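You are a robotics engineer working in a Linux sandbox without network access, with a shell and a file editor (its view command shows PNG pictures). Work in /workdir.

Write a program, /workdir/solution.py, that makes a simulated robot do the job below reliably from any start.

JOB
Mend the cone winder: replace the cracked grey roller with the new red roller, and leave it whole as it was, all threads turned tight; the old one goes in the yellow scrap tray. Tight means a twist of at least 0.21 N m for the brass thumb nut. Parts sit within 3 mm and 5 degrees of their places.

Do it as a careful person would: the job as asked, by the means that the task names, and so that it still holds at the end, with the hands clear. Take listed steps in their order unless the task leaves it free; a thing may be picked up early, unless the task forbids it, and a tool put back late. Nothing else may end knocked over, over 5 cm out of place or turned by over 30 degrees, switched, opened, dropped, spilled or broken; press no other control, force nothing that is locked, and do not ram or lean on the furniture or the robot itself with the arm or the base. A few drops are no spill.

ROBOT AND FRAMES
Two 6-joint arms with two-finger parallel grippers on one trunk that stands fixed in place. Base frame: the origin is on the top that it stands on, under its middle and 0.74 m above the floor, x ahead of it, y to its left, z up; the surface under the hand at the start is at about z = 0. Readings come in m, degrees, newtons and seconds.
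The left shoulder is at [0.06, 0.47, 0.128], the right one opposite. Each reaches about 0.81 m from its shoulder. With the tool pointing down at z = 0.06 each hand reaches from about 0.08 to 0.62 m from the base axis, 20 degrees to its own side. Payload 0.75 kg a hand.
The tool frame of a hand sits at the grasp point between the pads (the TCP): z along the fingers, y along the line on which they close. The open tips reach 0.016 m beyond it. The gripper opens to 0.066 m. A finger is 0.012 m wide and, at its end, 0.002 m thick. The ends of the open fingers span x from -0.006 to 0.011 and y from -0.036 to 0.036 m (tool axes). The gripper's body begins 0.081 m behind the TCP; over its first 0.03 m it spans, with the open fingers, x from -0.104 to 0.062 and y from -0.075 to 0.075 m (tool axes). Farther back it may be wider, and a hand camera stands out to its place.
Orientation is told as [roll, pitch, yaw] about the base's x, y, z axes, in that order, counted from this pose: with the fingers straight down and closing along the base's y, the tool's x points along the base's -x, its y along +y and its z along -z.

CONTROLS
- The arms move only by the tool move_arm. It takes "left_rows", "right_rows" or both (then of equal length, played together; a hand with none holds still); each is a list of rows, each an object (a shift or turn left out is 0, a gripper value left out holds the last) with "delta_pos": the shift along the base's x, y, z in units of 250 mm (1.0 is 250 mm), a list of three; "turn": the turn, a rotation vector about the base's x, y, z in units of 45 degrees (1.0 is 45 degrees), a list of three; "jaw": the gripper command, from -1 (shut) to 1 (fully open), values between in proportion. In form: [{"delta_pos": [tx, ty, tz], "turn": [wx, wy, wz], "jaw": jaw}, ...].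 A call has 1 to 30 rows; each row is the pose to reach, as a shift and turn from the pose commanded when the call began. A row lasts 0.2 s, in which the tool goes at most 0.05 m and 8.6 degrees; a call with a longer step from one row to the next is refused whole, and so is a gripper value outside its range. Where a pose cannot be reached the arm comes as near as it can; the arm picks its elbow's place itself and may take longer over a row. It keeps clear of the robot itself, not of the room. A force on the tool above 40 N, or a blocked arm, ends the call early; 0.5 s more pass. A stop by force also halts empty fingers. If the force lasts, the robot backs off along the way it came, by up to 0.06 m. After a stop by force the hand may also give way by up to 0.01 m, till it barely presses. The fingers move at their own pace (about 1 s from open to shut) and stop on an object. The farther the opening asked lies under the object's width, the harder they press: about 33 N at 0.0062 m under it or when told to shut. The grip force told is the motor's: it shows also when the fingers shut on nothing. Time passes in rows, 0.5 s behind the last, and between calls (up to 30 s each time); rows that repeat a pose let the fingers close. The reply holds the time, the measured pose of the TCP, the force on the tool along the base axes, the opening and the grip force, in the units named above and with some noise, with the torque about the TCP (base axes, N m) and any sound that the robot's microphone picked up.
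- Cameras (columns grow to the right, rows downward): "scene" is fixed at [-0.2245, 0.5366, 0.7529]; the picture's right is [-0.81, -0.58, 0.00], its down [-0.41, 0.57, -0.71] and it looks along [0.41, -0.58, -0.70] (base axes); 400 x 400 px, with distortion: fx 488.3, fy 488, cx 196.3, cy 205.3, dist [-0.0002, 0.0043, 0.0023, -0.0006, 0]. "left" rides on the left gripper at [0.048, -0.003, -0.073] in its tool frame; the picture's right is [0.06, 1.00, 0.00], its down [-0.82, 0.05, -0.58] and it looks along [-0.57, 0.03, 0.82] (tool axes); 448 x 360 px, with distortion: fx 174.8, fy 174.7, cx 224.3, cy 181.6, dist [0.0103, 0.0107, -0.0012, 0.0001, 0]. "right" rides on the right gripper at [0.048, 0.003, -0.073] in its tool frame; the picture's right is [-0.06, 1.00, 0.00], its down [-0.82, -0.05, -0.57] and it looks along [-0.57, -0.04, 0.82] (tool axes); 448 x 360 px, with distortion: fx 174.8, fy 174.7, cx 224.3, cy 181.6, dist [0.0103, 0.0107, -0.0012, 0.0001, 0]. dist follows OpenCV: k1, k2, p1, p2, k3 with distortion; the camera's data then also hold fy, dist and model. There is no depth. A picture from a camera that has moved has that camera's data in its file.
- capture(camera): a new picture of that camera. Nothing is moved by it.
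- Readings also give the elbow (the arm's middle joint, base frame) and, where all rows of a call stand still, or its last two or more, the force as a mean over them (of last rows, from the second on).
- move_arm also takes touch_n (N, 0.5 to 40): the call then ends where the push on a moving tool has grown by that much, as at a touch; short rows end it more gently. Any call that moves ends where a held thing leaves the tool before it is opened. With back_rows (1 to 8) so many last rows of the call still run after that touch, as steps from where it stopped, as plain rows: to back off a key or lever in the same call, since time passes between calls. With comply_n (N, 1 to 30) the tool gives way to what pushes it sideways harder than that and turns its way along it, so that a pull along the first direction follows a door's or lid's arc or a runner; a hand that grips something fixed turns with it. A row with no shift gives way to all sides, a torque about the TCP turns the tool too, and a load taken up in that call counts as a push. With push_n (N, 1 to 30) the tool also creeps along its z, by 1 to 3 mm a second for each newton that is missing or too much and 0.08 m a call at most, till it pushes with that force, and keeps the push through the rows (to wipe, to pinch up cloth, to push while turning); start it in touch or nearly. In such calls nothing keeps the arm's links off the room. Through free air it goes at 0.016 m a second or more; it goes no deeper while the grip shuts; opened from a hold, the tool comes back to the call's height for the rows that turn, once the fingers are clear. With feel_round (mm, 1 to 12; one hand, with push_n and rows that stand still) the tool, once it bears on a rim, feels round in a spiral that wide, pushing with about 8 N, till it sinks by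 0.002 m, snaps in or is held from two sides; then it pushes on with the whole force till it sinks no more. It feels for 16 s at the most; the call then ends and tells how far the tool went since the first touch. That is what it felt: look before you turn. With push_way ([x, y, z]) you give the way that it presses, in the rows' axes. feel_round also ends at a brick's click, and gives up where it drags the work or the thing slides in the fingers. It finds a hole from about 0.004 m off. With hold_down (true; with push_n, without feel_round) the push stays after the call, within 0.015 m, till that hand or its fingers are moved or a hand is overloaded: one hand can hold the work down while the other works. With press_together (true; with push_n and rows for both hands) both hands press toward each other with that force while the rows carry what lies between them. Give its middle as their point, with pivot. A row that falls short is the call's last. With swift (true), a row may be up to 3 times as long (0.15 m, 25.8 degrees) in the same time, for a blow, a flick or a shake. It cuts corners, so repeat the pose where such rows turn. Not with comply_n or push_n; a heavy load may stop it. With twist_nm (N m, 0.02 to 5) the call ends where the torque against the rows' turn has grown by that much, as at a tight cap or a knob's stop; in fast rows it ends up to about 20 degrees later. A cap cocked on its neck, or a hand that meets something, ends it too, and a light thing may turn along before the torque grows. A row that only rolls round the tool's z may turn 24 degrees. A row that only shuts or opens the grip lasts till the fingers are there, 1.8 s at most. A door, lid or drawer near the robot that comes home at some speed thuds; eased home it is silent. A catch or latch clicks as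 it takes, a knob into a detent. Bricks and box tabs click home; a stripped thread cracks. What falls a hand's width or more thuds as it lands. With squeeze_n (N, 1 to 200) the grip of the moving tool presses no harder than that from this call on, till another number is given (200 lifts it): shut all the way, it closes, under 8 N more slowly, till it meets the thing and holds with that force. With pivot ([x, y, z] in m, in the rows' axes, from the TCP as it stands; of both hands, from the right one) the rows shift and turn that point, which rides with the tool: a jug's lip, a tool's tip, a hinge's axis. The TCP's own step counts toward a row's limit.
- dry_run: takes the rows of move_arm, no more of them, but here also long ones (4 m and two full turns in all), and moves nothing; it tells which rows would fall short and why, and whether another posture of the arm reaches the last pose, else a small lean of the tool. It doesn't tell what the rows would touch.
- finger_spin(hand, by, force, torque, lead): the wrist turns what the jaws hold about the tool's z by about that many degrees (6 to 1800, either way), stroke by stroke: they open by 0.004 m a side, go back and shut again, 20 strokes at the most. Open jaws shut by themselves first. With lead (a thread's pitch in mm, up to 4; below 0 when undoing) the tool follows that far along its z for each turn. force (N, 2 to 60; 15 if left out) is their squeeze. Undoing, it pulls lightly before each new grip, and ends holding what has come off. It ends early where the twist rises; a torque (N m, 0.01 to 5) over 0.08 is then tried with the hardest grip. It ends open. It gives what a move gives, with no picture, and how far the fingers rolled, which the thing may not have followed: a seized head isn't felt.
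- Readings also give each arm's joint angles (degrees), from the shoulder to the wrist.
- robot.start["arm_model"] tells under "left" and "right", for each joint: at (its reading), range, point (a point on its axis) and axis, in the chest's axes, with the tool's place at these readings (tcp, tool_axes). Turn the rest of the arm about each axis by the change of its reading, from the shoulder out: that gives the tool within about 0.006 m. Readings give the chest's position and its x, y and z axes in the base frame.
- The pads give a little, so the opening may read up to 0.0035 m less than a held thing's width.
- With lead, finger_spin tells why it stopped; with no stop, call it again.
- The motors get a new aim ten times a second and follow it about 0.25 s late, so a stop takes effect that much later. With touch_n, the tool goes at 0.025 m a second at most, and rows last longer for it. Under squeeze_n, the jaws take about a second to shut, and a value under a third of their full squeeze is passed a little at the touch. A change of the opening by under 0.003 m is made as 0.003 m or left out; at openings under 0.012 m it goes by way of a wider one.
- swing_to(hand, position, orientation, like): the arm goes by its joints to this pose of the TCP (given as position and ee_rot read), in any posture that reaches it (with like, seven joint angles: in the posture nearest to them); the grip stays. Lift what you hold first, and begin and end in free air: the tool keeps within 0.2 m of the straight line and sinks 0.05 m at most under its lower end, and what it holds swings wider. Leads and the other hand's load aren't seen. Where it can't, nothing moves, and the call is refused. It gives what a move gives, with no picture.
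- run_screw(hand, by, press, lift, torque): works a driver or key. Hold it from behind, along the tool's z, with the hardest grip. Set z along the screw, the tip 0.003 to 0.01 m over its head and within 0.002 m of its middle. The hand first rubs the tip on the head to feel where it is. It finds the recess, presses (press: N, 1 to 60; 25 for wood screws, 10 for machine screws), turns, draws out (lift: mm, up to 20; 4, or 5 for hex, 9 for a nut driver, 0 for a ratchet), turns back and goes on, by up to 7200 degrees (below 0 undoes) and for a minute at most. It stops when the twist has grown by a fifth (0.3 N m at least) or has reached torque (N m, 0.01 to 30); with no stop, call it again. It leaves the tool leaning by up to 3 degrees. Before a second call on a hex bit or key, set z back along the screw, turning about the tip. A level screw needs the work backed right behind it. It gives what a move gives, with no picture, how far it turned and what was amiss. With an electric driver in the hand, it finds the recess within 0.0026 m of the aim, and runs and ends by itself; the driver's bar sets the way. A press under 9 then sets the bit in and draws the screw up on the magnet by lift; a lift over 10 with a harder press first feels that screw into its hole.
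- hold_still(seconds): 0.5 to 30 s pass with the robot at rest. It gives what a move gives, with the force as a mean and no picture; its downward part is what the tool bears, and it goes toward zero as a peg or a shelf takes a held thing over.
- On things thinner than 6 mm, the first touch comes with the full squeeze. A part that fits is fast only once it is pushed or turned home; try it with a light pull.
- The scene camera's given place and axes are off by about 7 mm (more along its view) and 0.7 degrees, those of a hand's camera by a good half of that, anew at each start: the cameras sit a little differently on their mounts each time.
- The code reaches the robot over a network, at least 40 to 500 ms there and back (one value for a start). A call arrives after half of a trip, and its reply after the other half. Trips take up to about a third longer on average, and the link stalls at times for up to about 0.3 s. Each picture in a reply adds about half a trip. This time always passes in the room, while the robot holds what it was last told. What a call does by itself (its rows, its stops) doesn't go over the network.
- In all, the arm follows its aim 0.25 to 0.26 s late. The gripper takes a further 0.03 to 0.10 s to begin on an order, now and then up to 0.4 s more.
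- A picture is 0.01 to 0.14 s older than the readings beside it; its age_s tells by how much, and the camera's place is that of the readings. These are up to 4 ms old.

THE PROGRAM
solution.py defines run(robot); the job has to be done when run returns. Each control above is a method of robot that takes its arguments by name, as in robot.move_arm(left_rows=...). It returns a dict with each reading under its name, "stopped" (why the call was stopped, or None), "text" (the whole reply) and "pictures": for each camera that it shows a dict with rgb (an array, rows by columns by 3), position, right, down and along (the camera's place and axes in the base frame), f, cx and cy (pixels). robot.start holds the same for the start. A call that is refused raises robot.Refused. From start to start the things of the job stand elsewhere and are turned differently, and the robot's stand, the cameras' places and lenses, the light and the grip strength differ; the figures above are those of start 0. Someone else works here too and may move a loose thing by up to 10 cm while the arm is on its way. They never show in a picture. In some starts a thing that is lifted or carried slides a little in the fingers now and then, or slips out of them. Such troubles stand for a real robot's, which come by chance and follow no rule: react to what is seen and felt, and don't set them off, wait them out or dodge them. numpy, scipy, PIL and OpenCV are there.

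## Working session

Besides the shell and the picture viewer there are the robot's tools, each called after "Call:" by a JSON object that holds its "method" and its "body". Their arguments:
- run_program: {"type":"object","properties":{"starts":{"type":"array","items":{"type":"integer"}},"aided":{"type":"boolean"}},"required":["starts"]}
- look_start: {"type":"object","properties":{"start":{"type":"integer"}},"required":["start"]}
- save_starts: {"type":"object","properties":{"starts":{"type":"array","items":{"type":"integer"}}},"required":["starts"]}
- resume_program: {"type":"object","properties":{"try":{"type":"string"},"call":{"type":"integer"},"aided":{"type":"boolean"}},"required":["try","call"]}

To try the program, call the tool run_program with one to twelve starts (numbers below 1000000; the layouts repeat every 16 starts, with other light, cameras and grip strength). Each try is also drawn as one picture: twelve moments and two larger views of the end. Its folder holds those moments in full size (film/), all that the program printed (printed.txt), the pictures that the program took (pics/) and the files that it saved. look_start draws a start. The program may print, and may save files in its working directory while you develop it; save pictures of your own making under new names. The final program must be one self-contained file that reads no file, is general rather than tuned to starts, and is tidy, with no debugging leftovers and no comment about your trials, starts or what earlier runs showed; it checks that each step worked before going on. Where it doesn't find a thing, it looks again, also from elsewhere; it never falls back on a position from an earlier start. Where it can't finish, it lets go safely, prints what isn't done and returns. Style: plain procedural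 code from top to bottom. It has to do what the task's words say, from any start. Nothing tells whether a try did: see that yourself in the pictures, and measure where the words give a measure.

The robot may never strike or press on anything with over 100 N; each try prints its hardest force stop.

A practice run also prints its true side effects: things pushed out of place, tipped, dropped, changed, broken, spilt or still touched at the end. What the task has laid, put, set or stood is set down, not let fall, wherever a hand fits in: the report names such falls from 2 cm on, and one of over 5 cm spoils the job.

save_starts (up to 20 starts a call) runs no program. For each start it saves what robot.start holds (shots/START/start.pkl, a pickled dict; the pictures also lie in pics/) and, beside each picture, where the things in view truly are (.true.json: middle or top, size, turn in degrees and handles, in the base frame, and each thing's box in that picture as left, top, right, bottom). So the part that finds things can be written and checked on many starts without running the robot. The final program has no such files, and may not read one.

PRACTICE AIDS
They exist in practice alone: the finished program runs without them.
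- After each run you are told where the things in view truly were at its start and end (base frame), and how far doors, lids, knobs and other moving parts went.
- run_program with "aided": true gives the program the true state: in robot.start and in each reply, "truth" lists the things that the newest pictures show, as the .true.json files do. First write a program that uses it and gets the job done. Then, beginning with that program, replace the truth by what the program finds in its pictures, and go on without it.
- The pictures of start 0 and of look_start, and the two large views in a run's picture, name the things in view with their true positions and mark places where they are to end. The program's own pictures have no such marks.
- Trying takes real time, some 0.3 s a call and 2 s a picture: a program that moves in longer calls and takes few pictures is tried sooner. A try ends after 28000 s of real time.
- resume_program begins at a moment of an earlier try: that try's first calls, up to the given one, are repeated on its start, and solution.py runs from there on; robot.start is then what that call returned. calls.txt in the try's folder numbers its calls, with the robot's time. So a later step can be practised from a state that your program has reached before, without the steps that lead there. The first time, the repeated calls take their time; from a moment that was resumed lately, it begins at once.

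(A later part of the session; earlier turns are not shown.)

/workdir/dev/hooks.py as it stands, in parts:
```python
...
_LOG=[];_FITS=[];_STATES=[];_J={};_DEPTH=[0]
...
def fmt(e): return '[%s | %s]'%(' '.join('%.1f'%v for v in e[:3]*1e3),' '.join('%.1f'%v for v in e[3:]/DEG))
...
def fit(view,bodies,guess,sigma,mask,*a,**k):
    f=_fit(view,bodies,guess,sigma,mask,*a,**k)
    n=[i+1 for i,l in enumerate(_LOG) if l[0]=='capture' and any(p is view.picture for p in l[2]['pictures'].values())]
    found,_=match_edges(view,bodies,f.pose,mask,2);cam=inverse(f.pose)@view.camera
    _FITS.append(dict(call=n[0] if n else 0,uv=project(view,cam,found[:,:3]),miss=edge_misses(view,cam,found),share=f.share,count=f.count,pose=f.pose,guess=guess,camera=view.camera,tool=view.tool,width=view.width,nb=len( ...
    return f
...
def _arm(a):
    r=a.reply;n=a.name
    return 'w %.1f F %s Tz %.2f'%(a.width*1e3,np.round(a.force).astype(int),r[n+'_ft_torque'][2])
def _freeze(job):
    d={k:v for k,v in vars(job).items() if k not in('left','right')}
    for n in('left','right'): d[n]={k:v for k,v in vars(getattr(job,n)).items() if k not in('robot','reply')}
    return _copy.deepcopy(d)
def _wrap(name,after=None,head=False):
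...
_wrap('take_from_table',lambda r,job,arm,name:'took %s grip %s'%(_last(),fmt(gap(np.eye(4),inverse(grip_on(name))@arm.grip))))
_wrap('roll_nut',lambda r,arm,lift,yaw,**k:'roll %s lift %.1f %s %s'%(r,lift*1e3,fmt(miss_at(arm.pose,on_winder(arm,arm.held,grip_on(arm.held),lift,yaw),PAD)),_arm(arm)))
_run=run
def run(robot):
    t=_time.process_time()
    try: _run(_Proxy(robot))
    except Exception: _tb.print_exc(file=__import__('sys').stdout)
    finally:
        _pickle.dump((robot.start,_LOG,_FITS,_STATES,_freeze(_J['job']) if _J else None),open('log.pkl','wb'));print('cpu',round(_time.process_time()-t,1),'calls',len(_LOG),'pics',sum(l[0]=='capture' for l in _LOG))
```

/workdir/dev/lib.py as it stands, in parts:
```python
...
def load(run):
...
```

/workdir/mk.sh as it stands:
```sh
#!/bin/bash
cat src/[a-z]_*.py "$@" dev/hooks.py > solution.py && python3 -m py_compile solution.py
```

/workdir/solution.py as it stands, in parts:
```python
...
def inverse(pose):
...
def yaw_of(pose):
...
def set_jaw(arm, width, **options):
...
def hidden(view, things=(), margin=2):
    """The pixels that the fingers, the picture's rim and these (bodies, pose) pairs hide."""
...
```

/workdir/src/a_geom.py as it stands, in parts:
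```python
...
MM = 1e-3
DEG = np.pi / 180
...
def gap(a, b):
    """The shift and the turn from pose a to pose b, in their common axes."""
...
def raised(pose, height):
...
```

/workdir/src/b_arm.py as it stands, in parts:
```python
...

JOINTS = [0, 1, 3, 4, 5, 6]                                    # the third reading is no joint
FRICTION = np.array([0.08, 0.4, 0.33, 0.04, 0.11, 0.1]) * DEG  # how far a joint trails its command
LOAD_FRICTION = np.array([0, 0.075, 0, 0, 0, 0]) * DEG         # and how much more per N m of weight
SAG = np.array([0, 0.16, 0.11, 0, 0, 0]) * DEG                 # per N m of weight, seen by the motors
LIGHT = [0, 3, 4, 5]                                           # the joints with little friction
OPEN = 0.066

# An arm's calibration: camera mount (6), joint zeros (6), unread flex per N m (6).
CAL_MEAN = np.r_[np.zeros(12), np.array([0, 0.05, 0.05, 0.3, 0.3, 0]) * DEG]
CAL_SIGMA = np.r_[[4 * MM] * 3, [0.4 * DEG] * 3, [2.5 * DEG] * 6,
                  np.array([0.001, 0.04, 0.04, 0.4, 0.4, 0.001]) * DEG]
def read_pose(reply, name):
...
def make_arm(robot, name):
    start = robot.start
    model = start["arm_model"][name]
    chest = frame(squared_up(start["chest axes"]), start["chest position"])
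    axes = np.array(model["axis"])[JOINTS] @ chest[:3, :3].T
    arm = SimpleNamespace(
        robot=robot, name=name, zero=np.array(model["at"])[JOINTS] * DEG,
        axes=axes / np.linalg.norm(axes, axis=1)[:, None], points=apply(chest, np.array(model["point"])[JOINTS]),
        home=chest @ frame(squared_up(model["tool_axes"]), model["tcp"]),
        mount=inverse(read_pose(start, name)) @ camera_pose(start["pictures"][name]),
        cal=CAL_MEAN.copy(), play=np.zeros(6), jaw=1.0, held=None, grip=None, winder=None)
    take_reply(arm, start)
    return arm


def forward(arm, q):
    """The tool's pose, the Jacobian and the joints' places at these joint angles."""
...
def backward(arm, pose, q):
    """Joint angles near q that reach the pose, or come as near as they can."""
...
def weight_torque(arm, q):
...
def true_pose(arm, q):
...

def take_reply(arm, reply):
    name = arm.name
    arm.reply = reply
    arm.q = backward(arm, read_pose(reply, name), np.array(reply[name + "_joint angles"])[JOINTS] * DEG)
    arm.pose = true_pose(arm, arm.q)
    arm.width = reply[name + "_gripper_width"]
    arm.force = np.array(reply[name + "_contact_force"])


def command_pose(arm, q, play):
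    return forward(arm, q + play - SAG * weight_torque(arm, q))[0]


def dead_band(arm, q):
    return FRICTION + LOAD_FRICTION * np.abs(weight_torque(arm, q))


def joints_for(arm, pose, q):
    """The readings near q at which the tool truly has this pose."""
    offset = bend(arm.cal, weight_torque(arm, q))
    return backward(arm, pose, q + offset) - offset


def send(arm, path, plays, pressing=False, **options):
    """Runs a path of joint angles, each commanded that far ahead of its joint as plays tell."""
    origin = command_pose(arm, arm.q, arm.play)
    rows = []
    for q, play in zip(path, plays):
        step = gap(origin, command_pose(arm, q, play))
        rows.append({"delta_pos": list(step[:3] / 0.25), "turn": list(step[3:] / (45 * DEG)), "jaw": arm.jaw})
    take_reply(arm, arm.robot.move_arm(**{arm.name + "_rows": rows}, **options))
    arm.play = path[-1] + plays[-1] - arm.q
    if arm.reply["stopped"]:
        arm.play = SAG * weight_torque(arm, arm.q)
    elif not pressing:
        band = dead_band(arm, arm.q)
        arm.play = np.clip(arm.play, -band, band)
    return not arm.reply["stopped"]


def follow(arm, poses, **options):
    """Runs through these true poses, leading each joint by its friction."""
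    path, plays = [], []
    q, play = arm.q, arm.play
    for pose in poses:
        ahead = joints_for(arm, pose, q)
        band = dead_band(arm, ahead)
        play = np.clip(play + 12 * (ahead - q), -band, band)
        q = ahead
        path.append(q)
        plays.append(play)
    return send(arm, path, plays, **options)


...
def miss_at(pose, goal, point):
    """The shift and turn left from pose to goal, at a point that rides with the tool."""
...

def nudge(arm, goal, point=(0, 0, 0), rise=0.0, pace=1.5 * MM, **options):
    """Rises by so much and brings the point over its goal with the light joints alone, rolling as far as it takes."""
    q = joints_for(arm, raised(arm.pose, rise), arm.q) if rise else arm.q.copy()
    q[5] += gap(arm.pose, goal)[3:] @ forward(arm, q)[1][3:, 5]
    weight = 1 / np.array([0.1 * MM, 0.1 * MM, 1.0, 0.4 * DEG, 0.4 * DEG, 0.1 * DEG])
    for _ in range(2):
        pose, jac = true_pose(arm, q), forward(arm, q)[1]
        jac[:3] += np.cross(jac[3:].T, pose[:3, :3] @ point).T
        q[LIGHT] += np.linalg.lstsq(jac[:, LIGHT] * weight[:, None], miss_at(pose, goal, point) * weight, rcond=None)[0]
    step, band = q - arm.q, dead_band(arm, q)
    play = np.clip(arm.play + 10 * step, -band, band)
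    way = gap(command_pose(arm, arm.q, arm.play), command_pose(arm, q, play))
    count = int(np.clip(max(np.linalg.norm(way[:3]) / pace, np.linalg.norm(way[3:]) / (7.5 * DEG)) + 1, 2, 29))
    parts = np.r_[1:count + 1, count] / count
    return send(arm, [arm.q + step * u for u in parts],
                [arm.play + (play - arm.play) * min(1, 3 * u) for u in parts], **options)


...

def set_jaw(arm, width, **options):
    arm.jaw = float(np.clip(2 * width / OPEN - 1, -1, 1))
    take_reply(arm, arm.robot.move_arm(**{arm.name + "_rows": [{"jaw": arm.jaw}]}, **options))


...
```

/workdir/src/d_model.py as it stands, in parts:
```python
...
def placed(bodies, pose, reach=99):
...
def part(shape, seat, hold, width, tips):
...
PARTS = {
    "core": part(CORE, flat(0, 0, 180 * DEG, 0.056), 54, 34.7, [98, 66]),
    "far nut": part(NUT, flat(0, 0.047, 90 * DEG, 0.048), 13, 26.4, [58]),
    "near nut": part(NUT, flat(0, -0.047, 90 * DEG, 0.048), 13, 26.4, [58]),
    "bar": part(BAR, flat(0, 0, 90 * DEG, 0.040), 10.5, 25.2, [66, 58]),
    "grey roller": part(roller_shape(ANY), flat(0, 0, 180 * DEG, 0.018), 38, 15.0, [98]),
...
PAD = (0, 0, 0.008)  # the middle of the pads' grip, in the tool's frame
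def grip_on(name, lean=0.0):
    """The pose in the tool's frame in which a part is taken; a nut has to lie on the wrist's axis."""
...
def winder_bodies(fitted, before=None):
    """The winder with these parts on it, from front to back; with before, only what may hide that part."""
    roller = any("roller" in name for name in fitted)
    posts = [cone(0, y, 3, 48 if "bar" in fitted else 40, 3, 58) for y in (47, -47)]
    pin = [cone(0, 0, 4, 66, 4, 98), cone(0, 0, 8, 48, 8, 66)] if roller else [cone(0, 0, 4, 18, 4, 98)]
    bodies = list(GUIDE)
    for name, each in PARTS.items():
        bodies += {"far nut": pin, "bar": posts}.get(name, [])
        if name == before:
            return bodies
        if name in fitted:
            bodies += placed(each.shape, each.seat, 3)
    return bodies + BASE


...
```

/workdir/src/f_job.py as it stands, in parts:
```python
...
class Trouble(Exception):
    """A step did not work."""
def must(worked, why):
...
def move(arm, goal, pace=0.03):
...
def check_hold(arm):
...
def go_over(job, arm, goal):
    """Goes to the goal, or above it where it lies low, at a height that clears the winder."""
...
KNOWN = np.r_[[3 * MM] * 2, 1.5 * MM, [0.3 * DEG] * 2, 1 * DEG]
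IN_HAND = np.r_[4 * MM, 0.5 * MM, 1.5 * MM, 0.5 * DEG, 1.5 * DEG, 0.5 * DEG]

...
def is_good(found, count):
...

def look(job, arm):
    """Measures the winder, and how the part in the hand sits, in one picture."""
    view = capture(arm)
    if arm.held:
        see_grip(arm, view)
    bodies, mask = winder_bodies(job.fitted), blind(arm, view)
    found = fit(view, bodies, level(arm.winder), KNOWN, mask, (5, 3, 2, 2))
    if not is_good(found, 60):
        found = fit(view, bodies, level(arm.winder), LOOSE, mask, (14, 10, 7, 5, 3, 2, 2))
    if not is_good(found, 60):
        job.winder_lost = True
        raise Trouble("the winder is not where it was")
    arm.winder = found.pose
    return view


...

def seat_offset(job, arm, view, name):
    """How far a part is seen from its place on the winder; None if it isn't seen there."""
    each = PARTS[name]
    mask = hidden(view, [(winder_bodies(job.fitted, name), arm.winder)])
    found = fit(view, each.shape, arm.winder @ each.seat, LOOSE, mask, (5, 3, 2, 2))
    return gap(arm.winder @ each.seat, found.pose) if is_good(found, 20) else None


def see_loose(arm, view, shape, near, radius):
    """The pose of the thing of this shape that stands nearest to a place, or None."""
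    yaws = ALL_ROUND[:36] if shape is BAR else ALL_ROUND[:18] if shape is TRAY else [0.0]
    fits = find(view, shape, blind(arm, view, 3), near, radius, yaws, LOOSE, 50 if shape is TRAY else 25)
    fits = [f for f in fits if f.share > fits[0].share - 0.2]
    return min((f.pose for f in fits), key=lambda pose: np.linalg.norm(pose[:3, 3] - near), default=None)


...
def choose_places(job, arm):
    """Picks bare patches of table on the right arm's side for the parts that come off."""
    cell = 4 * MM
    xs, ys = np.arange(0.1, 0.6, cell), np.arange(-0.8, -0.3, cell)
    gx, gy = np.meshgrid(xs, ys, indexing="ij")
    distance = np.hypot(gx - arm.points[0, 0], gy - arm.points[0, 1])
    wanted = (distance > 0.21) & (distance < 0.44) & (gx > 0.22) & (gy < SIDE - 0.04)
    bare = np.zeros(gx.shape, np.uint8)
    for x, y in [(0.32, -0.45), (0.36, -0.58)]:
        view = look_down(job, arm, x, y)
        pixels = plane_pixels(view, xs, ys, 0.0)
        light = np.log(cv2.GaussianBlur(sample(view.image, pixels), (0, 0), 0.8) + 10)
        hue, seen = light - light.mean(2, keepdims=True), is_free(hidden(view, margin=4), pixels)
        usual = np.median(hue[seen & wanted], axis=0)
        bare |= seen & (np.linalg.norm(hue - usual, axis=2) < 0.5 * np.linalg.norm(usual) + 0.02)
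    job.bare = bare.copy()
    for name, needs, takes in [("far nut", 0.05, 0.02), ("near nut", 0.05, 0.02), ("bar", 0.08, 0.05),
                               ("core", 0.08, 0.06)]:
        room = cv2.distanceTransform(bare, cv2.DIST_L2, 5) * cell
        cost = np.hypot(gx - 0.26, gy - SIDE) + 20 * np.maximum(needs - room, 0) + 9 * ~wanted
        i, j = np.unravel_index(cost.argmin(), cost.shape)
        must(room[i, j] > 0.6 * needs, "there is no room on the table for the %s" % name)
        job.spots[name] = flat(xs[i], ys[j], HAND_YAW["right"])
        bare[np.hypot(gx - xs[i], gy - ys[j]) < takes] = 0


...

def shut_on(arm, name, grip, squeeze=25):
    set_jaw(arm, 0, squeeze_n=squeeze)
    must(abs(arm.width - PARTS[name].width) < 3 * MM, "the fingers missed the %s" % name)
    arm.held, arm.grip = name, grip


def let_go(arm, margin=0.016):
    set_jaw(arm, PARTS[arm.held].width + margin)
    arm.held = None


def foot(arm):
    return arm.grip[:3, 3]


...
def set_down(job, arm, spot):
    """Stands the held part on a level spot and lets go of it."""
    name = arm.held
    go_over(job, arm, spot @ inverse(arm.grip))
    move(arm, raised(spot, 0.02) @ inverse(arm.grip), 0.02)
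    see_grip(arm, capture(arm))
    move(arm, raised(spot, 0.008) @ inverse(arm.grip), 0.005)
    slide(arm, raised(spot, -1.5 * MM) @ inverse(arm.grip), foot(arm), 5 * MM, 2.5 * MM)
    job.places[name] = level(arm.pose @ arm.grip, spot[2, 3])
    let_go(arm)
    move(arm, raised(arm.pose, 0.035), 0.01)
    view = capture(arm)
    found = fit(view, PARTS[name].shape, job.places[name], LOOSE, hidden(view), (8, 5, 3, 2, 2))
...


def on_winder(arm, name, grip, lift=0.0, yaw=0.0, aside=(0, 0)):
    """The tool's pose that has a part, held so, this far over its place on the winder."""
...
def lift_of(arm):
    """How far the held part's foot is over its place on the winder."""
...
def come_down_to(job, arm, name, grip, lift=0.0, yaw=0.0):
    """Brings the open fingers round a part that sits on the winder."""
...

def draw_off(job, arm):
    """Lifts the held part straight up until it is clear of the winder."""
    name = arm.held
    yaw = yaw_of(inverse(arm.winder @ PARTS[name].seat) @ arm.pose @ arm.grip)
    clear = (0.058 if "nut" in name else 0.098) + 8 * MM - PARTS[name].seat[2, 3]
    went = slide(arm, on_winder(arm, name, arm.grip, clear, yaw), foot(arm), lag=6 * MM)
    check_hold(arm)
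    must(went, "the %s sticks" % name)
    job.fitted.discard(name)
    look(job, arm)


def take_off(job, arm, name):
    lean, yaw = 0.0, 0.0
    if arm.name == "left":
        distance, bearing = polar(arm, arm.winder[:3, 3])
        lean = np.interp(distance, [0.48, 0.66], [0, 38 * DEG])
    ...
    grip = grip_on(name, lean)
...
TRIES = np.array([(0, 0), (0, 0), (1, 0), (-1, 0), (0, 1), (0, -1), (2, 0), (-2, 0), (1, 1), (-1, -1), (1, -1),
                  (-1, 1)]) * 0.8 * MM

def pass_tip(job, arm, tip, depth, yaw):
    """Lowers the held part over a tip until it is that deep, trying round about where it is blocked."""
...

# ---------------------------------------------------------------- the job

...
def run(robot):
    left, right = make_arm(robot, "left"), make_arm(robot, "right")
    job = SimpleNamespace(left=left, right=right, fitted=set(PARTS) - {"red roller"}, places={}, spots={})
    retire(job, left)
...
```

```bash
cd /workdir && python3 - <<'EOF'
import re
s=open('src/b_arm.py').read()
a=s.index('JOINTS = ');b=s.index("# An arm's calibration")
s=s[:a]+'''JOINTS = [0, 1, 3, 4, 5, 6]                                     # the third reading is no joint
RUB = np.array([0.27, 0.7, 2.1, 0.08, 0.37, 0.05])              # each joint's friction, in N m
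LOAD_RUB = np.array([0, 0.29, 0, 0, 0, 0])                      # and how much more per N m of weight
TRAIL = np.array([0.45, 0.37, 0.17, 0.6, 0.4, 2.5]) * DEG       # how far it trails its command per N m of that
SAG = np.array([0, 0.14, 0.07, 0, 0, 0]) * DEG                  # per N m of weight, seen by the motors
LEAST = np.array([0, 0.5, 0.2, 0, 0, 0]) * DEG                  # the heavy joints make no smaller steps
FELT = [1, 2, 4]                                                # the joints whose friction shows in the readings
OPEN = 0.066

'''+s[b:]
s=s.replace('''    take_reply(arm, start)
    return arm''','''    take_reply(arm, start)
    arm.aim = aim_for(arm, arm.q, arm.play)
    return arm''')
a=s.index('def take_reply');b=s.index('def joints_for')
s=s[:a]+'''def take_reply(arm, reply):
    name = arm.name
    arm.reply = reply
    arm.q = backward(arm, read_pose(reply, name), np.array(reply[name + "_joint angles"])[JOINTS] * DEG)
    arm.pose = true_pose(arm, arm.q)
    arm.width = reply[name + "_gripper_width"]
    _, jac, points = forward(arm, arm.q)
    levers = np.cross(jac[3:].T, points[4] - points)
    arm.effort = (0.1 * weight_torque(arm, arm.q) - levers @ reply[name + "_contact_force"]
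                  - jac[3:].T @ reply[name + "_ft_torque"])


def friction(arm, q):
    return RUB + LOAD_RUB * np.abs(weight_torque(arm, q))


def bearing(arm):
    """The upward force on the tool that the friction of shoulder and elbow doesn't explain."""
    rub = friction(arm, arm.q)
    forces = -(arm.effort - np.clip(arm.effort, -rub, rub))[1:3] / forward(arm, arm.q)[1][2, 1:3]
    return forces[np.abs(forces).argmax()]


def aim_for(arm, q, play):
    return q + play - SAG * weight_torque(arm, q)


'''+s[b:]
a=s.index('def send');b=s.index('def follow')
s=s[:a]+'''def send(arm, path, plays, **options):
    """Runs a path of joint angles, each commanded that far ahead of its joint as plays tell."""
    origin, offset = forward(arm, arm.aim)[0], arm.aim - aim_for(arm, arm.q, arm.play)
    aims = [aim_for(arm, q, play) + offset for q, play in zip(path, plays)]
    steps = [gap(origin, forward(arm, aim)[0]) for aim in aims]
    rows = [{"delta_pos": list(step[:3] / 0.25), "turn": list(step[3:] / (45 * DEG)), "jaw": arm.jaw} for step in steps]
    take_reply(arm, arm.robot.move_arm(**{arm.name + "_rows": rows}, **options))
    stopped = bool(arm.reply["stopped"])
    arm.aim, arm.play = aims[-1], path[-1] + plays[-1] - arm.q
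    if stopped:
        arm.play = SAG * weight_torque(arm, arm.q)
        arm.aim = arm.q
    if not arm.tied:
        band = TRAIL * friction(arm, arm.q)
        arm.play = np.clip(arm.play, -band, band)
        arm.play[FELT] = np.clip(TRAIL * arm.effort, -2 * band, 2 * band)[FELT]
        arm.aim = arm.aim + (1 if stopped else 0.2) * (aim_for(arm, arm.q, arm.play) - arm.aim)
    return not stopped


'''+s[b:]
s=s.replace("band = dead_band(arm, ahead)","band = TRAIL * friction(arm, ahead)")
s=s.replace("jaw=1.0, held=None, grip=None, winder=None)","jaw=1.0, held=None, grip=None, tied=False, winder=None)")
a=s.index('def nudge');b=s.index('def set_jaw')
s=s[:a]+'''def step_to(arm, q, pace=2 * MM, **options):
    """A short move by the joints; one that isn't to move is left slack."""
    step, band = q - arm.q, TRAIL * friction(arm, q)
    play = np.clip(10 * step, -band, band)
    way = gap(forward(arm, arm.q + arm.play)[0], forward(arm, q + play)[0])
    count = int(np.clip(max(np.linalg.norm(way[:3]) / pace, np.linalg.norm(way[3:]) / (7.5 * DEG)) + 1, 2, 28))
    parts = np.r_[1:count + 1, count, count] / count
    return send(arm, [arm.q + step * u for u in parts],
                [arm.play + (play - arm.play) * min(1, 2 * u) for u in parts], **options)


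def nudge(arm, goal, point=(0, 0, 0), rise=None, **options):
    """Brings the point over its goal and rises by so much, if it can be without the heavy joints."""
    goal = raised(goal, 0 if rise is None else rise - miss_at(arm.pose, goal, point)[2])
    q = joints_for(arm, goal, arm.q)
    free = [j for j in range(6) if abs(q[j] - arm.q[j]) >= LEAST[j] and (rise != 0 or not LEAST[j])]
    weight = 1 / np.array([0.1 * MM, 0.1 * MM, 0.3 * MM if 2 in free else 1.0, 0.4 * DEG, 0.4 * DEG, 0.1 * DEG])
    q = np.where(np.isin(range(6), free), q, arm.q)
    for _ in range(2):
        pose, jac = true_pose(arm, q), forward(arm, q)[1]
        jac[:3] += np.cross(jac[3:].T, pose[:3, :3] @ point).T
        q[free] += np.linalg.lstsq(jac[:, free] * weight[:, None], miss_at(pose, goal, point) * weight, rcond=None)[0]
    return step_to(arm, q, **options)


def settle(arm, goal, point=(0, 0, 0), within=0.4 * MM, height=1.5 * MM, tries=8):
    """Brings the point that rides with the tool onto its place at a nearby goal; False if something is in the way."""
    for left in range(tries, 0, -1):
        miss = miss_at(arm.pose, goal, point)
        coarse = (abs(miss[2]) > height or np.hypot(*miss[3:5]) > 1 * DEG) and left > 2
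        if not coarse and np.hypot(*miss[:2]) < within and abs(miss[5]) < 0.6 * DEG:
            break
        if not nudge(arm, goal, point, None if coarse else 0):
            return False
    return np.linalg.norm(miss_at(arm.pose, goal, point)[:3]) < height + 3 * MM


def slide(arm, goal, point=(0, 0, 0), stride=8 * MM, force=4):
    """Goes straight up or down to the goal, keeping the point on its upright line; False if it is held back."""
    way = np.sign(miss_at(arm.pose, goal, point)[2])
    for _ in range(int(abs(miss_at(arm.pose, goal, point)[2]) / stride) + 4):
        left = way * miss_at(arm.pose, goal, point)[2]
        if left < 1.2 * MM:
            return True
        if not nudge(arm, goal, point, way * left / np.ceil(left / stride)) or -way * bearing(arm) > force:
            return False
    return way * miss_at(arm.pose, goal, point)[2] < 2.5 * MM


'''+s[b:]
open('src/b_arm.py','w').write(s)
EOF
grep -n "lag\|arm.force\|dead_band\|command_pose" src/*.py
```

```text
src/f_job.py:315:    went = slide(arm, on_winder(arm, name, arm.grip, clear, yaw), foot(arm), lag=6 * MM)
```

```bash
cd /workdir && python3 - <<'EOF'
s=open('src/d_model.py').read()
s=s.replace('bodies += placed(each.shape, each.seat, 3)','bodies += placed(each.shape, raised(each.seat, fitted[name]), 3)')
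s=s.replace('"""The winder with these parts on it, from front to back; with before, only what may hide that part."""','"""The winder with parts at these lifts over their seats, front to back; with before, only what hides that part."""')
s=s.replace("0.048), 13, 26.4","0.048), 14.5, 26.4")
open('src/d_model.py','w').write(s)
s=open('src/f_job.py').read()
s=s.replace("        job.winder_lost = True\n","").replace("    job.bare = bare.copy()\n","")
s=s.replace('''    must(is_good(found, 60):''','')
s=s.replace('''    if not is_good(found, 60):
        raise Trouble("the winder is not where it was")
''','''    must(is_good(found, 60), "the winder is not where it was")
''')
a=s.index('def seat_offset');b=s.index('def see_loose')
s=s[:a]+'''def seat_offset(job, arm, view, name):
    """How far a part is seen from its place on the winder; None if it isn't seen there."""
    each = PARTS[name]
    mask = hidden(view, [(winder_bodies(job.fitted, name), arm.winder)])
    seat = arm.winder @ each.seat
    found = fit(view, each.shape, raised(seat, job.fitted.get(name, 0)), SEATED, mask, (7, 5, 3, 2, 2))
    return gap(seat, found.pose) if is_good(found, 20) else None


'''+s[b:]
s=s.replace("IN_HAND = ","SEATED = np.r_[[0.7 * MM] * 2, 5 * MM, [1 * DEG] * 2, 2 * DEG]\nIN_HAND = ")
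a=s.index('def shut_on');b=s.index('def foot')
s=s[:a]+'''def shut_on(arm, name, grip, squeeze=25):
    set_jaw(arm, 0, squeeze_n=squeeze)
    must(abs(arm.width - PARTS[name].width) < 3 * MM, "the fingers missed the %s" % name)
    arm.held, arm.grip = name, grip


def let_go(arm, margin=0.016):
    set_jaw(arm, PARTS[arm.held].width + margin)
    arm.held, arm.tied = None, False


'''+s[b:]
s=s.replace("slide(arm, raised(spot, -1.5 * MM) @ inverse(arm.grip), foot(arm), 5 * MM, 2.5 * MM)","slide(arm, raised(spot, -5 * MM) @ inverse(arm.grip), foot(arm), 3.5 * MM, 2.5)")
a=s.index('def draw_off');b=s.index('def take_off')
s=s[:a]+'''def draw_off(job, arm):
    """Lifts the held part straight up until it is clear of the winder; False if it sticks."""
    name = arm.held
    yaw = yaw_of(inverse(arm.winder @ PARTS[name].seat) @ arm.pose @ arm.grip)
    clear = (0.058 if "nut" in name else 0.098) + 8 * MM - PARTS[name].seat[2, 3]
    arm.tied = True
    went = slide(arm, on_winder(arm, name, arm.grip, clear, yaw), foot(arm), (3 if "nut" in name else 8) * MM, 6)
    check_hold(arm)
    if went:
        arm.tied = False
        del job.fitted[name]
        look(job, arm)
    return went


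'''+s[b:]
s=s.replace('''    look(job, arm)
    draw_off(job, arm)


TRIES''','''    look(job, arm)
    must(draw_off(job, arm), "the %s sticks" % name)


TRIES''')
a=s.index('def pass_tip');b=s.index('# ---------------------------------------------------------------- the job')
s=s[:a]+'''def pass_tip(job, arm, tip, depth):
    """Lowers the held part over a tip until it is that deep, trying round about where it is blocked."""
    name = arm.held
    entry = tip - PARTS[name].seat[2, 3]
    for aside in TRIES:
        slide(arm, on_winder(arm, name, arm.grip, entry + 4 * MM), foot(arm))
        look(job, arm)
        settle(arm, on_winder(arm, name, arm.grip, entry + 3 * MM, 0, aside), foot(arm), 0.3 * MM)
        arm.tied = True
        slide(arm, on_winder(arm, name, arm.grip, entry - depth - 2 * MM, 0, aside), foot(arm), 3 * MM)
        look(job, arm)
        if lift_of(arm) < entry - depth / 2:
            return
    raise Trouble("the %s does not go on" % name)


def bring_over(job, arm):
    name = arm.held
    go_over(job, arm, on_winder(arm, name, arm.grip))
    look(job, arm)


def put_on(job, arm):
    name = arm.held
    bring_over(job, arm)
    for tip in PARTS[name].tips:
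        pass_tip(job, arm, tip, 5 * MM)
    slide(arm, on_winder(arm, name, arm.grip, -4 * MM), foot(arm), 6 * MM, 7)
    look(job, arm)
    must(lift_of(arm) < 2.5 * MM, "the %s does not go down" % name)
    let_go(arm)
    job.fitted[name] = 0.0
    slide(arm, raised(arm.pose, 0.02), PAD, 0.01)
    check_seat(job, arm, name)


def check_seat(job, arm, name):
    offset = seat_offset(job, arm, look(job, arm), name)
    must(offset is not None and np.linalg.norm(offset[:3]) < 3 * MM, "the %s does not sit in its place" % name)


# ---------------------------------------------------------------- the thumb nuts

SWING = 45 * DEG     # the open fingers clear the roller's pin within this roll to either side
STEP = 0.23 * MM     # what a stroke from side to side lifts a nut
FREE = 5.5 * MM      # the length of the thread


def grip_nut(job, arm, name, yaw, squeeze):
    grip = grip_on(name)
    goal = on_winder(arm, name, grip, job.fitted[name], yaw)
    must(settle(arm, goal, PAD, 0.8 * MM, 2.5 * MM, 6), "the hand is held up at the %s" % name)
    shut_on(arm, name, inverse(arm.pose) @ goal @ grip, squeeze)
    arm.tied = True


def roll(arm, by, **options):
    """Turns the hand about its own axis, counter-clockwise from above, the other joints slack."""
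    q = arm.q.copy()
    q[5] += by * np.sign(forward(arm, q)[1][5, 5])
    return step_to(arm, q, **options)


def unscrew(job, arm, name):
    come_down_to(job, arm, name, grip_on(name))
    for stroke in range(1, 45):
        grip_nut(job, arm, name, -SWING, 200 if stroke < 3 else 15)
        must(roll(arm, 2 * SWING), "the %s does not turn" % name)
        job.fitted[name] = min(stroke * STEP, FREE)
        let_go(arm, 0.009)
        if stroke % 5 == 1:
            seat_offset(job, arm, look(job, arm), name)
        if stroke > 24 and stroke % 3 == 0:
            grip_nut(job, arm, name, 0.0, 25)
            look(job, arm)
            if draw_off(job, arm):
                return
            let_go(arm, 0.009)
    raise Trouble("the %s does not come off" % name)


def screw_on(job, arm):
    name = arm.held
    bring_over(job, arm)
    move(arm, on_winder(arm, name, arm.grip, 0.022), 0.02)
    pass_tip(job, arm, 0.058, 4.5 * MM)
    roll(arm, -SWING)
    let_go(arm, 0.009)
    job.fitted[name] = FREE
    for stroke in range(1, 36):
        grip_nut(job, arm, name, SWING, 15 if stroke < 18 else 200)
        free = roll(arm, -2 * SWING, twist_nm=0.3)
        job.fitted[name] = max(FREE - stroke * STEP, 0)
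        let_go(arm, 0.009)
        if stroke % 3 == 0 or not free:
            seat_offset(job, arm, look(job, arm), name)
        if not free:
            break
    nudge(arm, on_winder(arm, name, grip_on(name)), PAD, 0)
    slide(arm, raised(arm.pose, 0.02), PAD, 0.01)
    check_seat(job, arm, name)


'''+s[b:]
s=s.replace('''fitted=set(PARTS) - {"red roller"}, places={}, spots={})''','''places={}, spots={},
                          fitted={name: 0.0 for name in PARTS if name != "red roller"})''')
open('src/f_job.py','w').write(s)
s=open('src/d_model.py').read()
s=s.replace("54, 34.7, [98, 66])","54, 34.7, [98])").replace("10.5, 25.2, [66, 58])","10.5, 25.2, [66, 58])")
open('src/d_model.py','w').write(s)

s=open('dev/hooks.py').read()
s=s.replace("fitted=set(_J['job'].fitted)","fitted=dict(_J['job'].fitted)")
s=s.replace("return 'w %.1f F %s Tz %.2f'%(a.width*1e3,np.round(a.force).astype(int),r[n+'_ft_torque'][2])","return 'w %.1f F %s b %.1f Tz %.2f'%(a.width*1e3,np.round(r[n+'_contact_force']).astype(int),bearing(a),r[n+'_ft_torque'][2])")
s=s.replace("if k not in('robot','reply')}","if k not in('robot',)}")
a=s.index("_wrap('roll_nut'");b=s.index("_run=run")
s=s[:a]+'''def _roll(r,arm,by,**k):
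    name=arm.held;rel=inverse(arm.winder@PARTS[name].seat)@arm.pose@grip_on(name)
    return 'roll %s %s %s'%(r,fmt(gap(np.eye(4),rel)),_arm(arm))
_wrap('roll',_roll)
def _thaw(d,robot):
    job=SimpleNamespace(**d)
    for n in('left','right'): setattr(job,n,SimpleNamespace(robot=robot,**d[n]))
    _J['job']=job
    return job
'''+s[b:]
s=s.replace("except Exception: _tb.print_exc(file=__import__('sys').stdout)","except Exception as e: print('EXC',repr(e),[(f.name,f.lineno) for f in _tb.extract_tb(e.__traceback__) if f.name!='g'])")
s=s.replace("_pickle.dump((robot.start,_LOG","_pickle.dump((_J.get('start',robot.start),_LOG")
open('dev/hooks.py','w').write(s)
EOF
cat > dev/resume.py <<'EOF'
# resume.py RUN            -> lists states
# resume.py RUN IDX body.py -> builds solution.py that thaws that state and runs body(job)
import sys,pickle,base64,subprocess,zlib
run=sys.argv[1]
L=pickle.load(open('/workdir/runs/%s/log.pkl'%run,'rb'))
if len(sys.argv)==2:
    for i,(c,n,d) in enumerate(L[3]): print(i,c,n,d['right']['held'],d['left']['held'],list(d['fitted']))
    print('end',len(L[1]));sys.exit()
c,n,d=(len(L[1]),'end',L[4]) if sys.argv[2]=='end' else L[3][int(sys.argv[2])]
st={k:v for k,v in L[0].items()}
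st['pictures']={k:{a:b for a,b in p.items() if a!='rgb'} for k,p in st['pictures'].items()}
blob=base64.b64encode(zlib.compress(pickle.dumps((d,st,c)))).decode()
body=open(sys.argv[3]).read()
open('/tmp/res.py','w').write('\n\n'+body+'''
def run(robot):
    import base64,zlib
    d,st,c=_pickle.loads(zlib.decompress(base64.b64decode(%r)))
    _J['start']=st;_LOG.extend([('skip',{},None)]*c)
    body(_thaw(d,robot))
'''%blob)
subprocess.check_call(['./mk.sh','/tmp/res.py']);print('resume at call',c,n)
EOF
./mk.sh && grep -n "bearing" src/*.py | head -20
```

```text
src/b_arm.py:108:def bearing(arm):
src/b_arm.py:219:        if not nudge(arm, goal, point, way * left / np.ceil(left / stride)) or -way * bearing(arm) > force:
src/f_job.py:20:    """A point's distance and bearing from the arm's shoulder."""
src/f_job.py:173:        distance, bearing = polar(arm, arm.winder[:3, 3])
src/f_job.py:175:        goal = flat(*arm.points[0, :2], bearing) @ shift(min(distance + out, reach), side * across, height)
src/f_job.py:193:def get_bearings(job, arm):
src/f_job.py:327:        distance, bearing = polar(arm, arm.winder[:3, 3])
src/f_job.py:329:        yaw = bearing - yaw_of(arm.winder @ PARTS[name].seat)
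src/f_job.py:451:    get_bearings(job, arm)
src/f_job.py:465:    get_bearings(job, right)
```

```bash
cd /workdir && sed -i 's/def bearing(arm)/def support(arm)/; s/-way \* bearing(arm)/-way * support(arm)/' src/b_arm.py && sed -i 's/bearing(a)/support(a)/' dev/hooks.py && ./mk.sh
```

```text
(no output)
```

Call:
{"method": "run_program", "body": {"starts": [0,6,13]}}

```text
start 0: the program ran to its end; ended at 1254 s after 612 calls; force stops 0; side effects: cw nut0 is still touched; picture: runs/015_start0/film.png
truly, at the start (base frame, m): blue winder base middle [0.163, 0.037, 0.052], turned -79.0 degrees; crank wheel middle [0.155, 0.082, 0.043], turned -79.0 degrees; new red roller middle [0.213, -0.262, 0.03], turned -116.0 degrees; bridge bar middle [0.169, 0.01, 0.044], turned -79.0 degrees; cream winding core middle [0.169, 0.01, 0.099], turned -79.0 degrees; brass thumb nut middle [0.122, 0.002, 0.055], turned -79.0 degrees; brass thumb nut middle [0.215, 0.019, 0.055], turned -79.0 degrees; cracked grey roller middle [0.169, 0.01, 0.042], turned -79.0 degrees; scrap top [0.16, 0.291, 0.004], turned -92.0 degrees; cone winder leaflet middle [0.43, -0.08, 0.133], turned -85.0 degrees; spares board middle [0.213, -0.262, 0.003], turned -116.0 degrees; yellow scrap tray middle [0.16, 0.291, 0.013], turned -92.0 degrees
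truly, at the end (base frame, m): blue winder base middle [0.165, 0.04, 0.052], turned -79.0 degrees; crank wheel middle [0.156, 0.084, 0.043], turned -79.0 degrees; new red roller middle [0.213, -0.262, 0.03], turned -116.0 degrees; bridge bar middle [0.169, 0.012, 0.044], turned -79.0 degrees; cream winding core middle [0.388, -0.549, 0.043], turned -89.0 degrees; brass thumb nut middle [0.127, 0.015, 0.06], turned 86.0 degrees; brass thumb nut middle [0.271, -0.462, 0.008], turned 68.0 degrees; cracked grey roller middle [0.17, 0.013, 0.042], turned -80.0 degrees; scrap top [0.16, 0.291, 0.004], turned -92.0 degrees; yellow scrap tray middle [0.16, 0.291, 0.013], turned -92.0 degrees; spares board middle [0.213, -0.262, 0.003], turned -116.0 degrees; cone winder leaflet middle [0.43, -0.08, 0.133], turned -85.0 degrees; blue towel middle [0.29, 0.566, 0.026], its own corners [[0.234, 0.48, 0.009], [0.267, 0.535, 0.001], [0.325, 0.65, 0.001], [0.23, 0.53, 0.014]], 16% lying open
[-2 -8  0] b 0.0 Tz -0.04
 488  roll True [-0.8 0.1 5.0 | 0.1 0.2 44.6] w 25.5 F [ -2 -12  -4] b 0.0 Tz 0.01
 490  look f59 0.82/314 W [172.8 8.0 0.6 | 0.1 -0.3 -80.0]
 490  seat near nut f60 0.86/88 [-0.2 -0.0 5.9 | 0.3 -0.1 0.2]
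 494  roll True [-0.6 0.2 6.9 | 0.3 0.1 44.4] w 25.5 F [-1 -2  1] b 0.0 Tz -0.04
 500  look f62 0.80/205 W [173.1 8.2 1.1 | 0.0 0.1 -80.3] held 0.90/64 grip [1.2 0.2 -1.6 | -0.0 -0.0 -0.3] seat [0.3 0.0 4.9 | -0.3 -0.1 0.6]
 500  draw_off 
 508   slide False [-0.2 -0.1 13.0 | 0.2 0.0 0.0] w 25.2 F [3 9 4] b 0.0 Tz 0.01
 513  roll True [-1.1 -0.4 7.9 | 0.0 0.5 44.8] w 25.5 F [ -3 -12  -2] b 0.0 Tz -0.03
 517  roll True [-0.5 -0.4 6.2 | 0.2 0.2 44.8] w 25.5 F [ 0 -1 -3] b 0.0 Tz 0.02
 523  roll True [-1.3 -0.2 6.8 | 0.4 0.4 44.9] w 25.5 F [ -3 -14   0] b 0.6 Tz 0.01
 531  look f64 0.81/211 W [173.2 8.2 0.6 | 0.0 0.0 -80.2] held 0.84/61 grip [0.4 0.0 -3.6 | -0.3 -0.2 0.2] seat [0.2 0.1 5.4 | 0.0 -0.0 0.1]
 531  draw_off 
 539   slide False [-0.5 -1.2 8.3 | -0.1 0.1 0.3] w 25.2 F [-1 -7 -6] b 0.0 Tz -0.03
 543  roll True [-1.1 -0.8 3.6 | 0.0 -0.0 44.7] w 25.5 F [ 0 -9 -5] b 0.0 Tz -0.07
 545  look f65 0.86/331 W [173.0 7.9 0.4 | 0.2 -0.1 -79.9]
 545  seat near nut f66 0.83/85 [-0.2 -0.2 6.1 | 0.0 -0.2 -0.0]
 552  roll True [-0.5 0.0 5.3 | 0.4 0.1 44.9] w 25.5 F [ -2 -13  -1] b 0.0 Tz -0.02
 557  roll True [-0.3 0.2 7.5 | 0.5 0.3 44.7] w 25.5 F [-2 -9 -6] b 0.0 Tz -0.04
 564  look f68 0.78/200 W [173.1 8.0 0.5 | 0.1 0.0 -80.3] held 0.86/61 grip [1.1 0.2 -2.0 | 0.0 -0.3 0.3] seat [0.5 -0.4 5.5 | -0.1 -0.3 0.4]
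 564  draw_off 
 572   slide False [-1.2 -0.8 7.1 | -0.1 0.2 0.0] w 25.2 F [ 1  8 -1] b 0.0 Tz 0.02
 581  roll True [-10.1 -6.9 4.6 | -0.8 1.8 44.9] w 13.6 F [-4 -8  5] b 2.3 Tz -0.16
 590  roll True [1.7 2.5 7.3 | 0.9 -0.8 44.7] w 25.5 F [ 0 -2  0] b 0.0 Tz 0.00
 594  roll True [1.2 2.1 8.5 | 1.0 -0.5 44.7] w 25.5 F [ 0 -9 -8] b 0.0 Tz -0.06
 596  look f69 0.88/330 W [174.1 10.2 0.2 | -0.1 -0.2 -80.1]
 596  seat near nut f70 0.81/81 [-0.2 -0.2 6.2 | 0.4 -0.0 -0.0]
 601  look f72 0.83/211 W [174.6 10.5 0.7 | -0.2 0.1 -80.3] held 0.95/70 grip [1.0 -0.1 -0.2 | -0.4 -0.3 0.0] seat [0.1 -0.1 5.1 | -0.6 -0.1 0.2]
 601  draw_off 
 609   slide False [0.1 -0.6 3.8 | 0.3 -0.0 0.1] w 25.2 F [-3 -9 -2] b 0.0 Tz -0.01
 612  XX unscrew: the fingers missed the near nut
EXC Trouble('the fingers missed the near nut') [('run', 1286), ('run', 1196), ('unscrew', 1136), ('grip_nut', 1122), ('shut_on', 961), ('must', 736)]
cpu 11.5 calls 612 pics 46

start 6: the program ran to its end; ended at 101 s after 50 calls; force stops 0; side effects: cw cone is still touched; picture: runs/015_start6/film.png
truly, at the start (base frame, m): blue winder base middle [0.145, -0.085, 0.052], turned -82.0 degrees; crank wheel middle [0.139, -0.04, 0.043], turned -82.0 degrees; new red roller middle [0.038, -0.288, 0.03], turned -92.0 degrees; bridge bar middle [0.149, -0.112, 0.044], turned -82.0 degrees; cream winding core middle [0.149, -0.112, 0.099], turned -82.0 degrees; brass thumb nut middle [0.102, -0.118, 0.055], turned -82.0 degrees; brass thumb nut middle [0.195, -0.106, 0.055], turned -82.0 degrees; cracked grey roller middle [0.149, -0.112, 0.042], turned -82.0 degrees; scrap top [0.039, 0.25, 0.004], turned -85.0 degrees; blue towel middle [0.24, 0.516, 0.026], its own corners [[0.184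, 0.43, 0.009], [0.217, 0.485, 0.001], [0.275, 0.6, 0.001], [0.18, 0.48, 0.014]], 16% lying open; cone winder leaflet middle [0.373, -0.115, 0.133], turned -87.0 degrees; spares board middle [0.038, -0.288, 0.003], turned -92.0 degrees
truly, at the end (base frame, m): blue winder base middle [0.145, -0.085, 0.052], turned -82.0 degrees; crank wheel middle [0.139, -0.04, 0.043], turned -82.0 degrees; new red roller middle [0.038, -0.288, 0.03], turned -92.0 degrees; bridge bar middle [0.149, -0.112, 0.044], turned -82.0 degrees; cream winding core middle [0.148, -0.112, 0.141], turned -82.0 degrees; brass thumb nut middle [0.102, -0.118, 0.055], turned -82.0 degrees; brass thumb nut middle [0.195, -0.106, 0.055], turned -82.0 degrees; cracked grey roller middle [0.149, -0.112, 0.042], turned -82.0 degrees; scrap top [0.039, 0.25, 0.004], turned -85.0 degrees; cone winder leaflet middle [0.373, -0.115, 0.133], turned -87.0 degrees; spares board middle [0.038, -0.288, 0.003], turned -92.0 degrees; blue towel middle [0.24, 0.516, 0.026], its own corners [[0.184, 0.43, 0.009], [0.217, 0.485, 0.001], [0.275, 0.6, 0.001], [0.18, 0.48, 0.014]], 16% lying open; yellow scrap tray middle [0.039, 0.25, 0.013], turned -85.0 degrees
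   0 retire 
   2 get_bearings 
  22  survey True right mount [-0.9 1.7 -5.0 | -0.1 -0.1 -0.0] zeros [ 0.   -0.36  0.4   2.86  1.06 -2.41] shares [0.9, 0.85, 0.89, 0.91, 0.88, 0.85, 0.85, 0.87]
  22 choose_places 
  27 spots {'far nut': array([ 0.27, -0.46]), 'near nut': array([ 0.34, -0.46]), 'bar': array([ 0.26, -0.56]), 'core': array([ 0.39, -0.55])}
  27 take_off ['core']
  30  look f13 0.87/474 W [138.0 -109.8 0.0 | -0.1 -0.2 -80.9]
  32  look f14 0.86/450 W [137.6 -109.8 0.2 | -0.1 -0.2 -80.8]
  38  slide True [-0.2 -0.0 -1.2 | -0.3 0.1 0.1] w 55.0 F [ 0 -8 -3] b 0.0 Tz 0.01
  38  settle True [-0.2 -0.0 -1.2 | -0.3 0.1 0.1]
  40  look f16 0.81/244 W [137.2 -109.4 0.1 | -0.1 -0.1 -80.7] held 0.83/116 grip [-0.4 0.7 -1.2 | 0.5 0.1 0.1] seat [-0.0 -0.1 0.3 | 0.3 -0.1 -0.1]
  40  draw_off 
  50   slide False [0.1 0.9 7.4 | 0.6 -0.1 0.2] w 33.8 F [ 1  5 -8] b -2.5 Tz 0.01
  50  XX take_off: the core sticks
EXC Trouble('the core sticks') [('run', 1286), ('run', 1196), ('take_off', 1063), ('must', 736)]
cpu 5.1 calls 50 pics 14

start 13: the program ran to its end; ended at 152 s after 81 calls; force stops 0; side effects: none; picture: runs/015_start13/film.png
truly, at the start (base frame, m): blue winder base middle [0.184, -0.122, 0.052], turned -89.0 degrees; crank wheel middle [0.183, -0.077, 0.043], turned -89.0 degrees; new red roller middle [0.161, -0.335, 0.03], turned -55.0 degrees; bridge bar middle [0.184, -0.149, 0.044], turned -89.0 degrees; cream winding core middle [0.184, -0.149, 0.099], turned -89.0 degrees; brass thumb nut middle [0.137, -0.15, 0.055], turned -89.0 degrees; brass thumb nut middle [0.231, -0.148, 0.055], turned -89.0 degrees; cracked grey roller middle [0.184, -0.149, 0.042], turned -89.0 degrees; scrap top [0.104, 0.218, 0.004],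 turned -130.0 degrees; blue towel middle [0.29, 0.466, 0.026], its own corners [[0.234, 0.38, 0.009], [0.267, 0.435, 0.001], [0.325, 0.55, 0.001], [0.23, 0.43, 0.014]], 16% lying open; spares board middle [0.161, -0.335, 0.003], turned -55.0 degrees; cone winder leaflet middle [0.417, -0.056, 0.133], turned -94.0 degrees
truly, at the end (base frame, m): blue winder base middle [0.184, -0.122, 0.052], turned -89.0 degrees; crank wheel middle [0.183, -0.077, 0.043], turned -89.0 degrees; new red roller middle [0.161, -0.335, 0.03], turned -55.0 degrees; bridge bar middle [0.184, -0.149, 0.044], turned -89.0 degrees; cream winding core middle [0.437, -0.456, 0.043], turned -90.0 degrees; brass thumb nut middle [0.137, -0.15, 0.055], turned -89.0 degrees; brass thumb nut middle [0.231, -0.148, 0.055], turned -89.0 degrees; cracked grey roller middle [0.184, -0.149, 0.042], turned -89.0 degrees; scrap top [0.104, 0.218, 0.004], turned -130.0 degrees; cone winder leaflet middle [0.417, -0.056, 0.133], turned -94.0 degrees; spares board middle [0.161, -0.335, 0.003], turned -55.0 degrees; blue towel middle [0.29, 0.466, 0.026], its own corners [[0.234, 0.38, 0.009], [0.267, 0.435, 0.001], [0.325, 0.55, 0.001], [0.23, 0.43, 0.014]], 16% lying open; yellow scrap tray middle [0.104, 0.218, 0.013], turned -130.0 degrees
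   0 retire 
   2 get_bearings 
  22  survey True right mount [0.1 1.8 -2.1 | -0.0 0.4 0.0] zeros [-0.   -0.55  0.42 -3.02  0.5   0.72] shares [0.87, 0.91, 0.87, 0.91, 0.89, 0.91, 0.87, 0.88]
  22 choose_places 
  27 spots {'far nut': array([ 0.27, -0.46]), 'near nut': array([ 0.34, -0.46]), 'bar': array([ 0.26, -0.56]), 'core': array([ 0.44, -0.46])}
  27 take_off ['core']
  30  look f13 0.87/474 W [185.5 -155.0 0.2 | 0.1 -0.2 -90.0]
  32  look f14 0.86/472 W [185.4 -155.1 0.4 | 0.0 -0.2 -90.0]
  37  slide True [-0.1 1.0 -1.0 | -0.2 -0.2 0.1] w 55.1 F [1 0 7] b 0.9 Tz 0.09
  38  settle True [0.2 -0.2 -1.2 | -0.4 0.1 0.0]
  40  look f16 0.85/277 W [185.4 -155.1 0.4 | 0.1 -0.2 -90.0] held 0.95/136 grip [-1.6 -0.4 -1.4 | -0.0 0.4 0.0] seat [-0.3 -0.8 -0.4 | -0.3 -0.1 -0.0]
  40  draw_off 
  50   slide True [-0.4 0.7 1.1 | 0.4 -0.1 0.1] w 33.7 F [ 1  0 -8] b -1.0 Tz 0.00
  51   look f18 0.83/262 W [185.3 -155.2 0.2 | 0.0 -0.3 -89.9] held 0.86/122 grip [-1.5 -0.4 -1.5 | -0.1 0.3 0.0] seat [-0.6 -0.4 49.0 | -0.0 0.2 -0.2]
  51 set_down 
  64  slide False [1.8 -0.3 -7.9 | -0.1 -0.4 -0.1] w 33.7 F [-10   0  -4] b 0.0 Tz -0.07
  67 stands f20 0.81/106 [-4.4 -0.0 0.4 | 0.4 0.0 -0.9]
  67 unscrew ['far nut']
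  71  look f21 0.94/452 W [185.8 -154.6 0.6 | 0.1 -0.0 -90.0]
  73  look f22 0.94/485 W [185.7 -154.7 0.6 | 0.1 -0.0 -90.0]
  81  slide False [0.1 0.7 -2.8 | -0.0 0.1 0.0] w 42.5 F [-1 -3 -2] b 0.0 Tz -0.06
  81  XX unscrew: the hand did not get down to the far nut
EXC Trouble('the hand did not get down to the far nut') [('run', 1286), ('run', 1196), ('unscrew', 1134), ('come_down_to', 1033), ('must', 736)]
cpu 5.5 calls 81 pics 19
```

```bash
cd /workdir && python3 dev/tq.py 015_start13 51 82 | head -32; python3 dev/tq.py 015_start0 500 509| head -9;python3 dev/tq.py 015_start0 564 584| head -20
```

```text
Traceback (most recent call last):
  File "/workdir/dev/tq.py", line 19, in <module>
    for o in table(sys.argv[1],*sys.argv[4:]):
             ~~~~~^^^^^^^^^^^^^^^^^^^^^^^^^^^
  File "/workdir/dev/tq.py", line 5, in table
    cmd=command_pose(a,a.q,np.zeros(6));qc=a.q.copy();out=[]
        ^^^^^^^^^^^^
NameError: name 'command_pose' is not defined
Traceback (most recent call last):
  File "/workdir/dev/tq.py", line 19, in <module>
    for o in table(sys.argv[1],*sys.argv[4:]):
             ~~~~~^^^^^^^^^^^^^^^^^^^^^^^^^^^
  File "/workdir/dev/tq.py", line 5, in table
    cmd=command_pose(a,a.q,np.zeros(6));qc=a.q.copy();out=[]
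        ^^^^^^^^^^^^
NameError: name 'command_pose' is not defined
Traceback (most recent call last):
  File "/workdir/dev/tq.py", line 19, in <module>
    for o in table(sys.argv[1],*sys.argv[4:]):
             ~~~~~^^^^^^^^^^^^^^^^^^^^^^^^^^^
  File "/workdir/dev/tq.py", line 5, in table
    cmd=command_pose(a,a.q,np.zeros(6));qc=a.q.copy();out=[]
        ^^^^^^^^^^^^
NameError: name 'command_pose' is not defined
```

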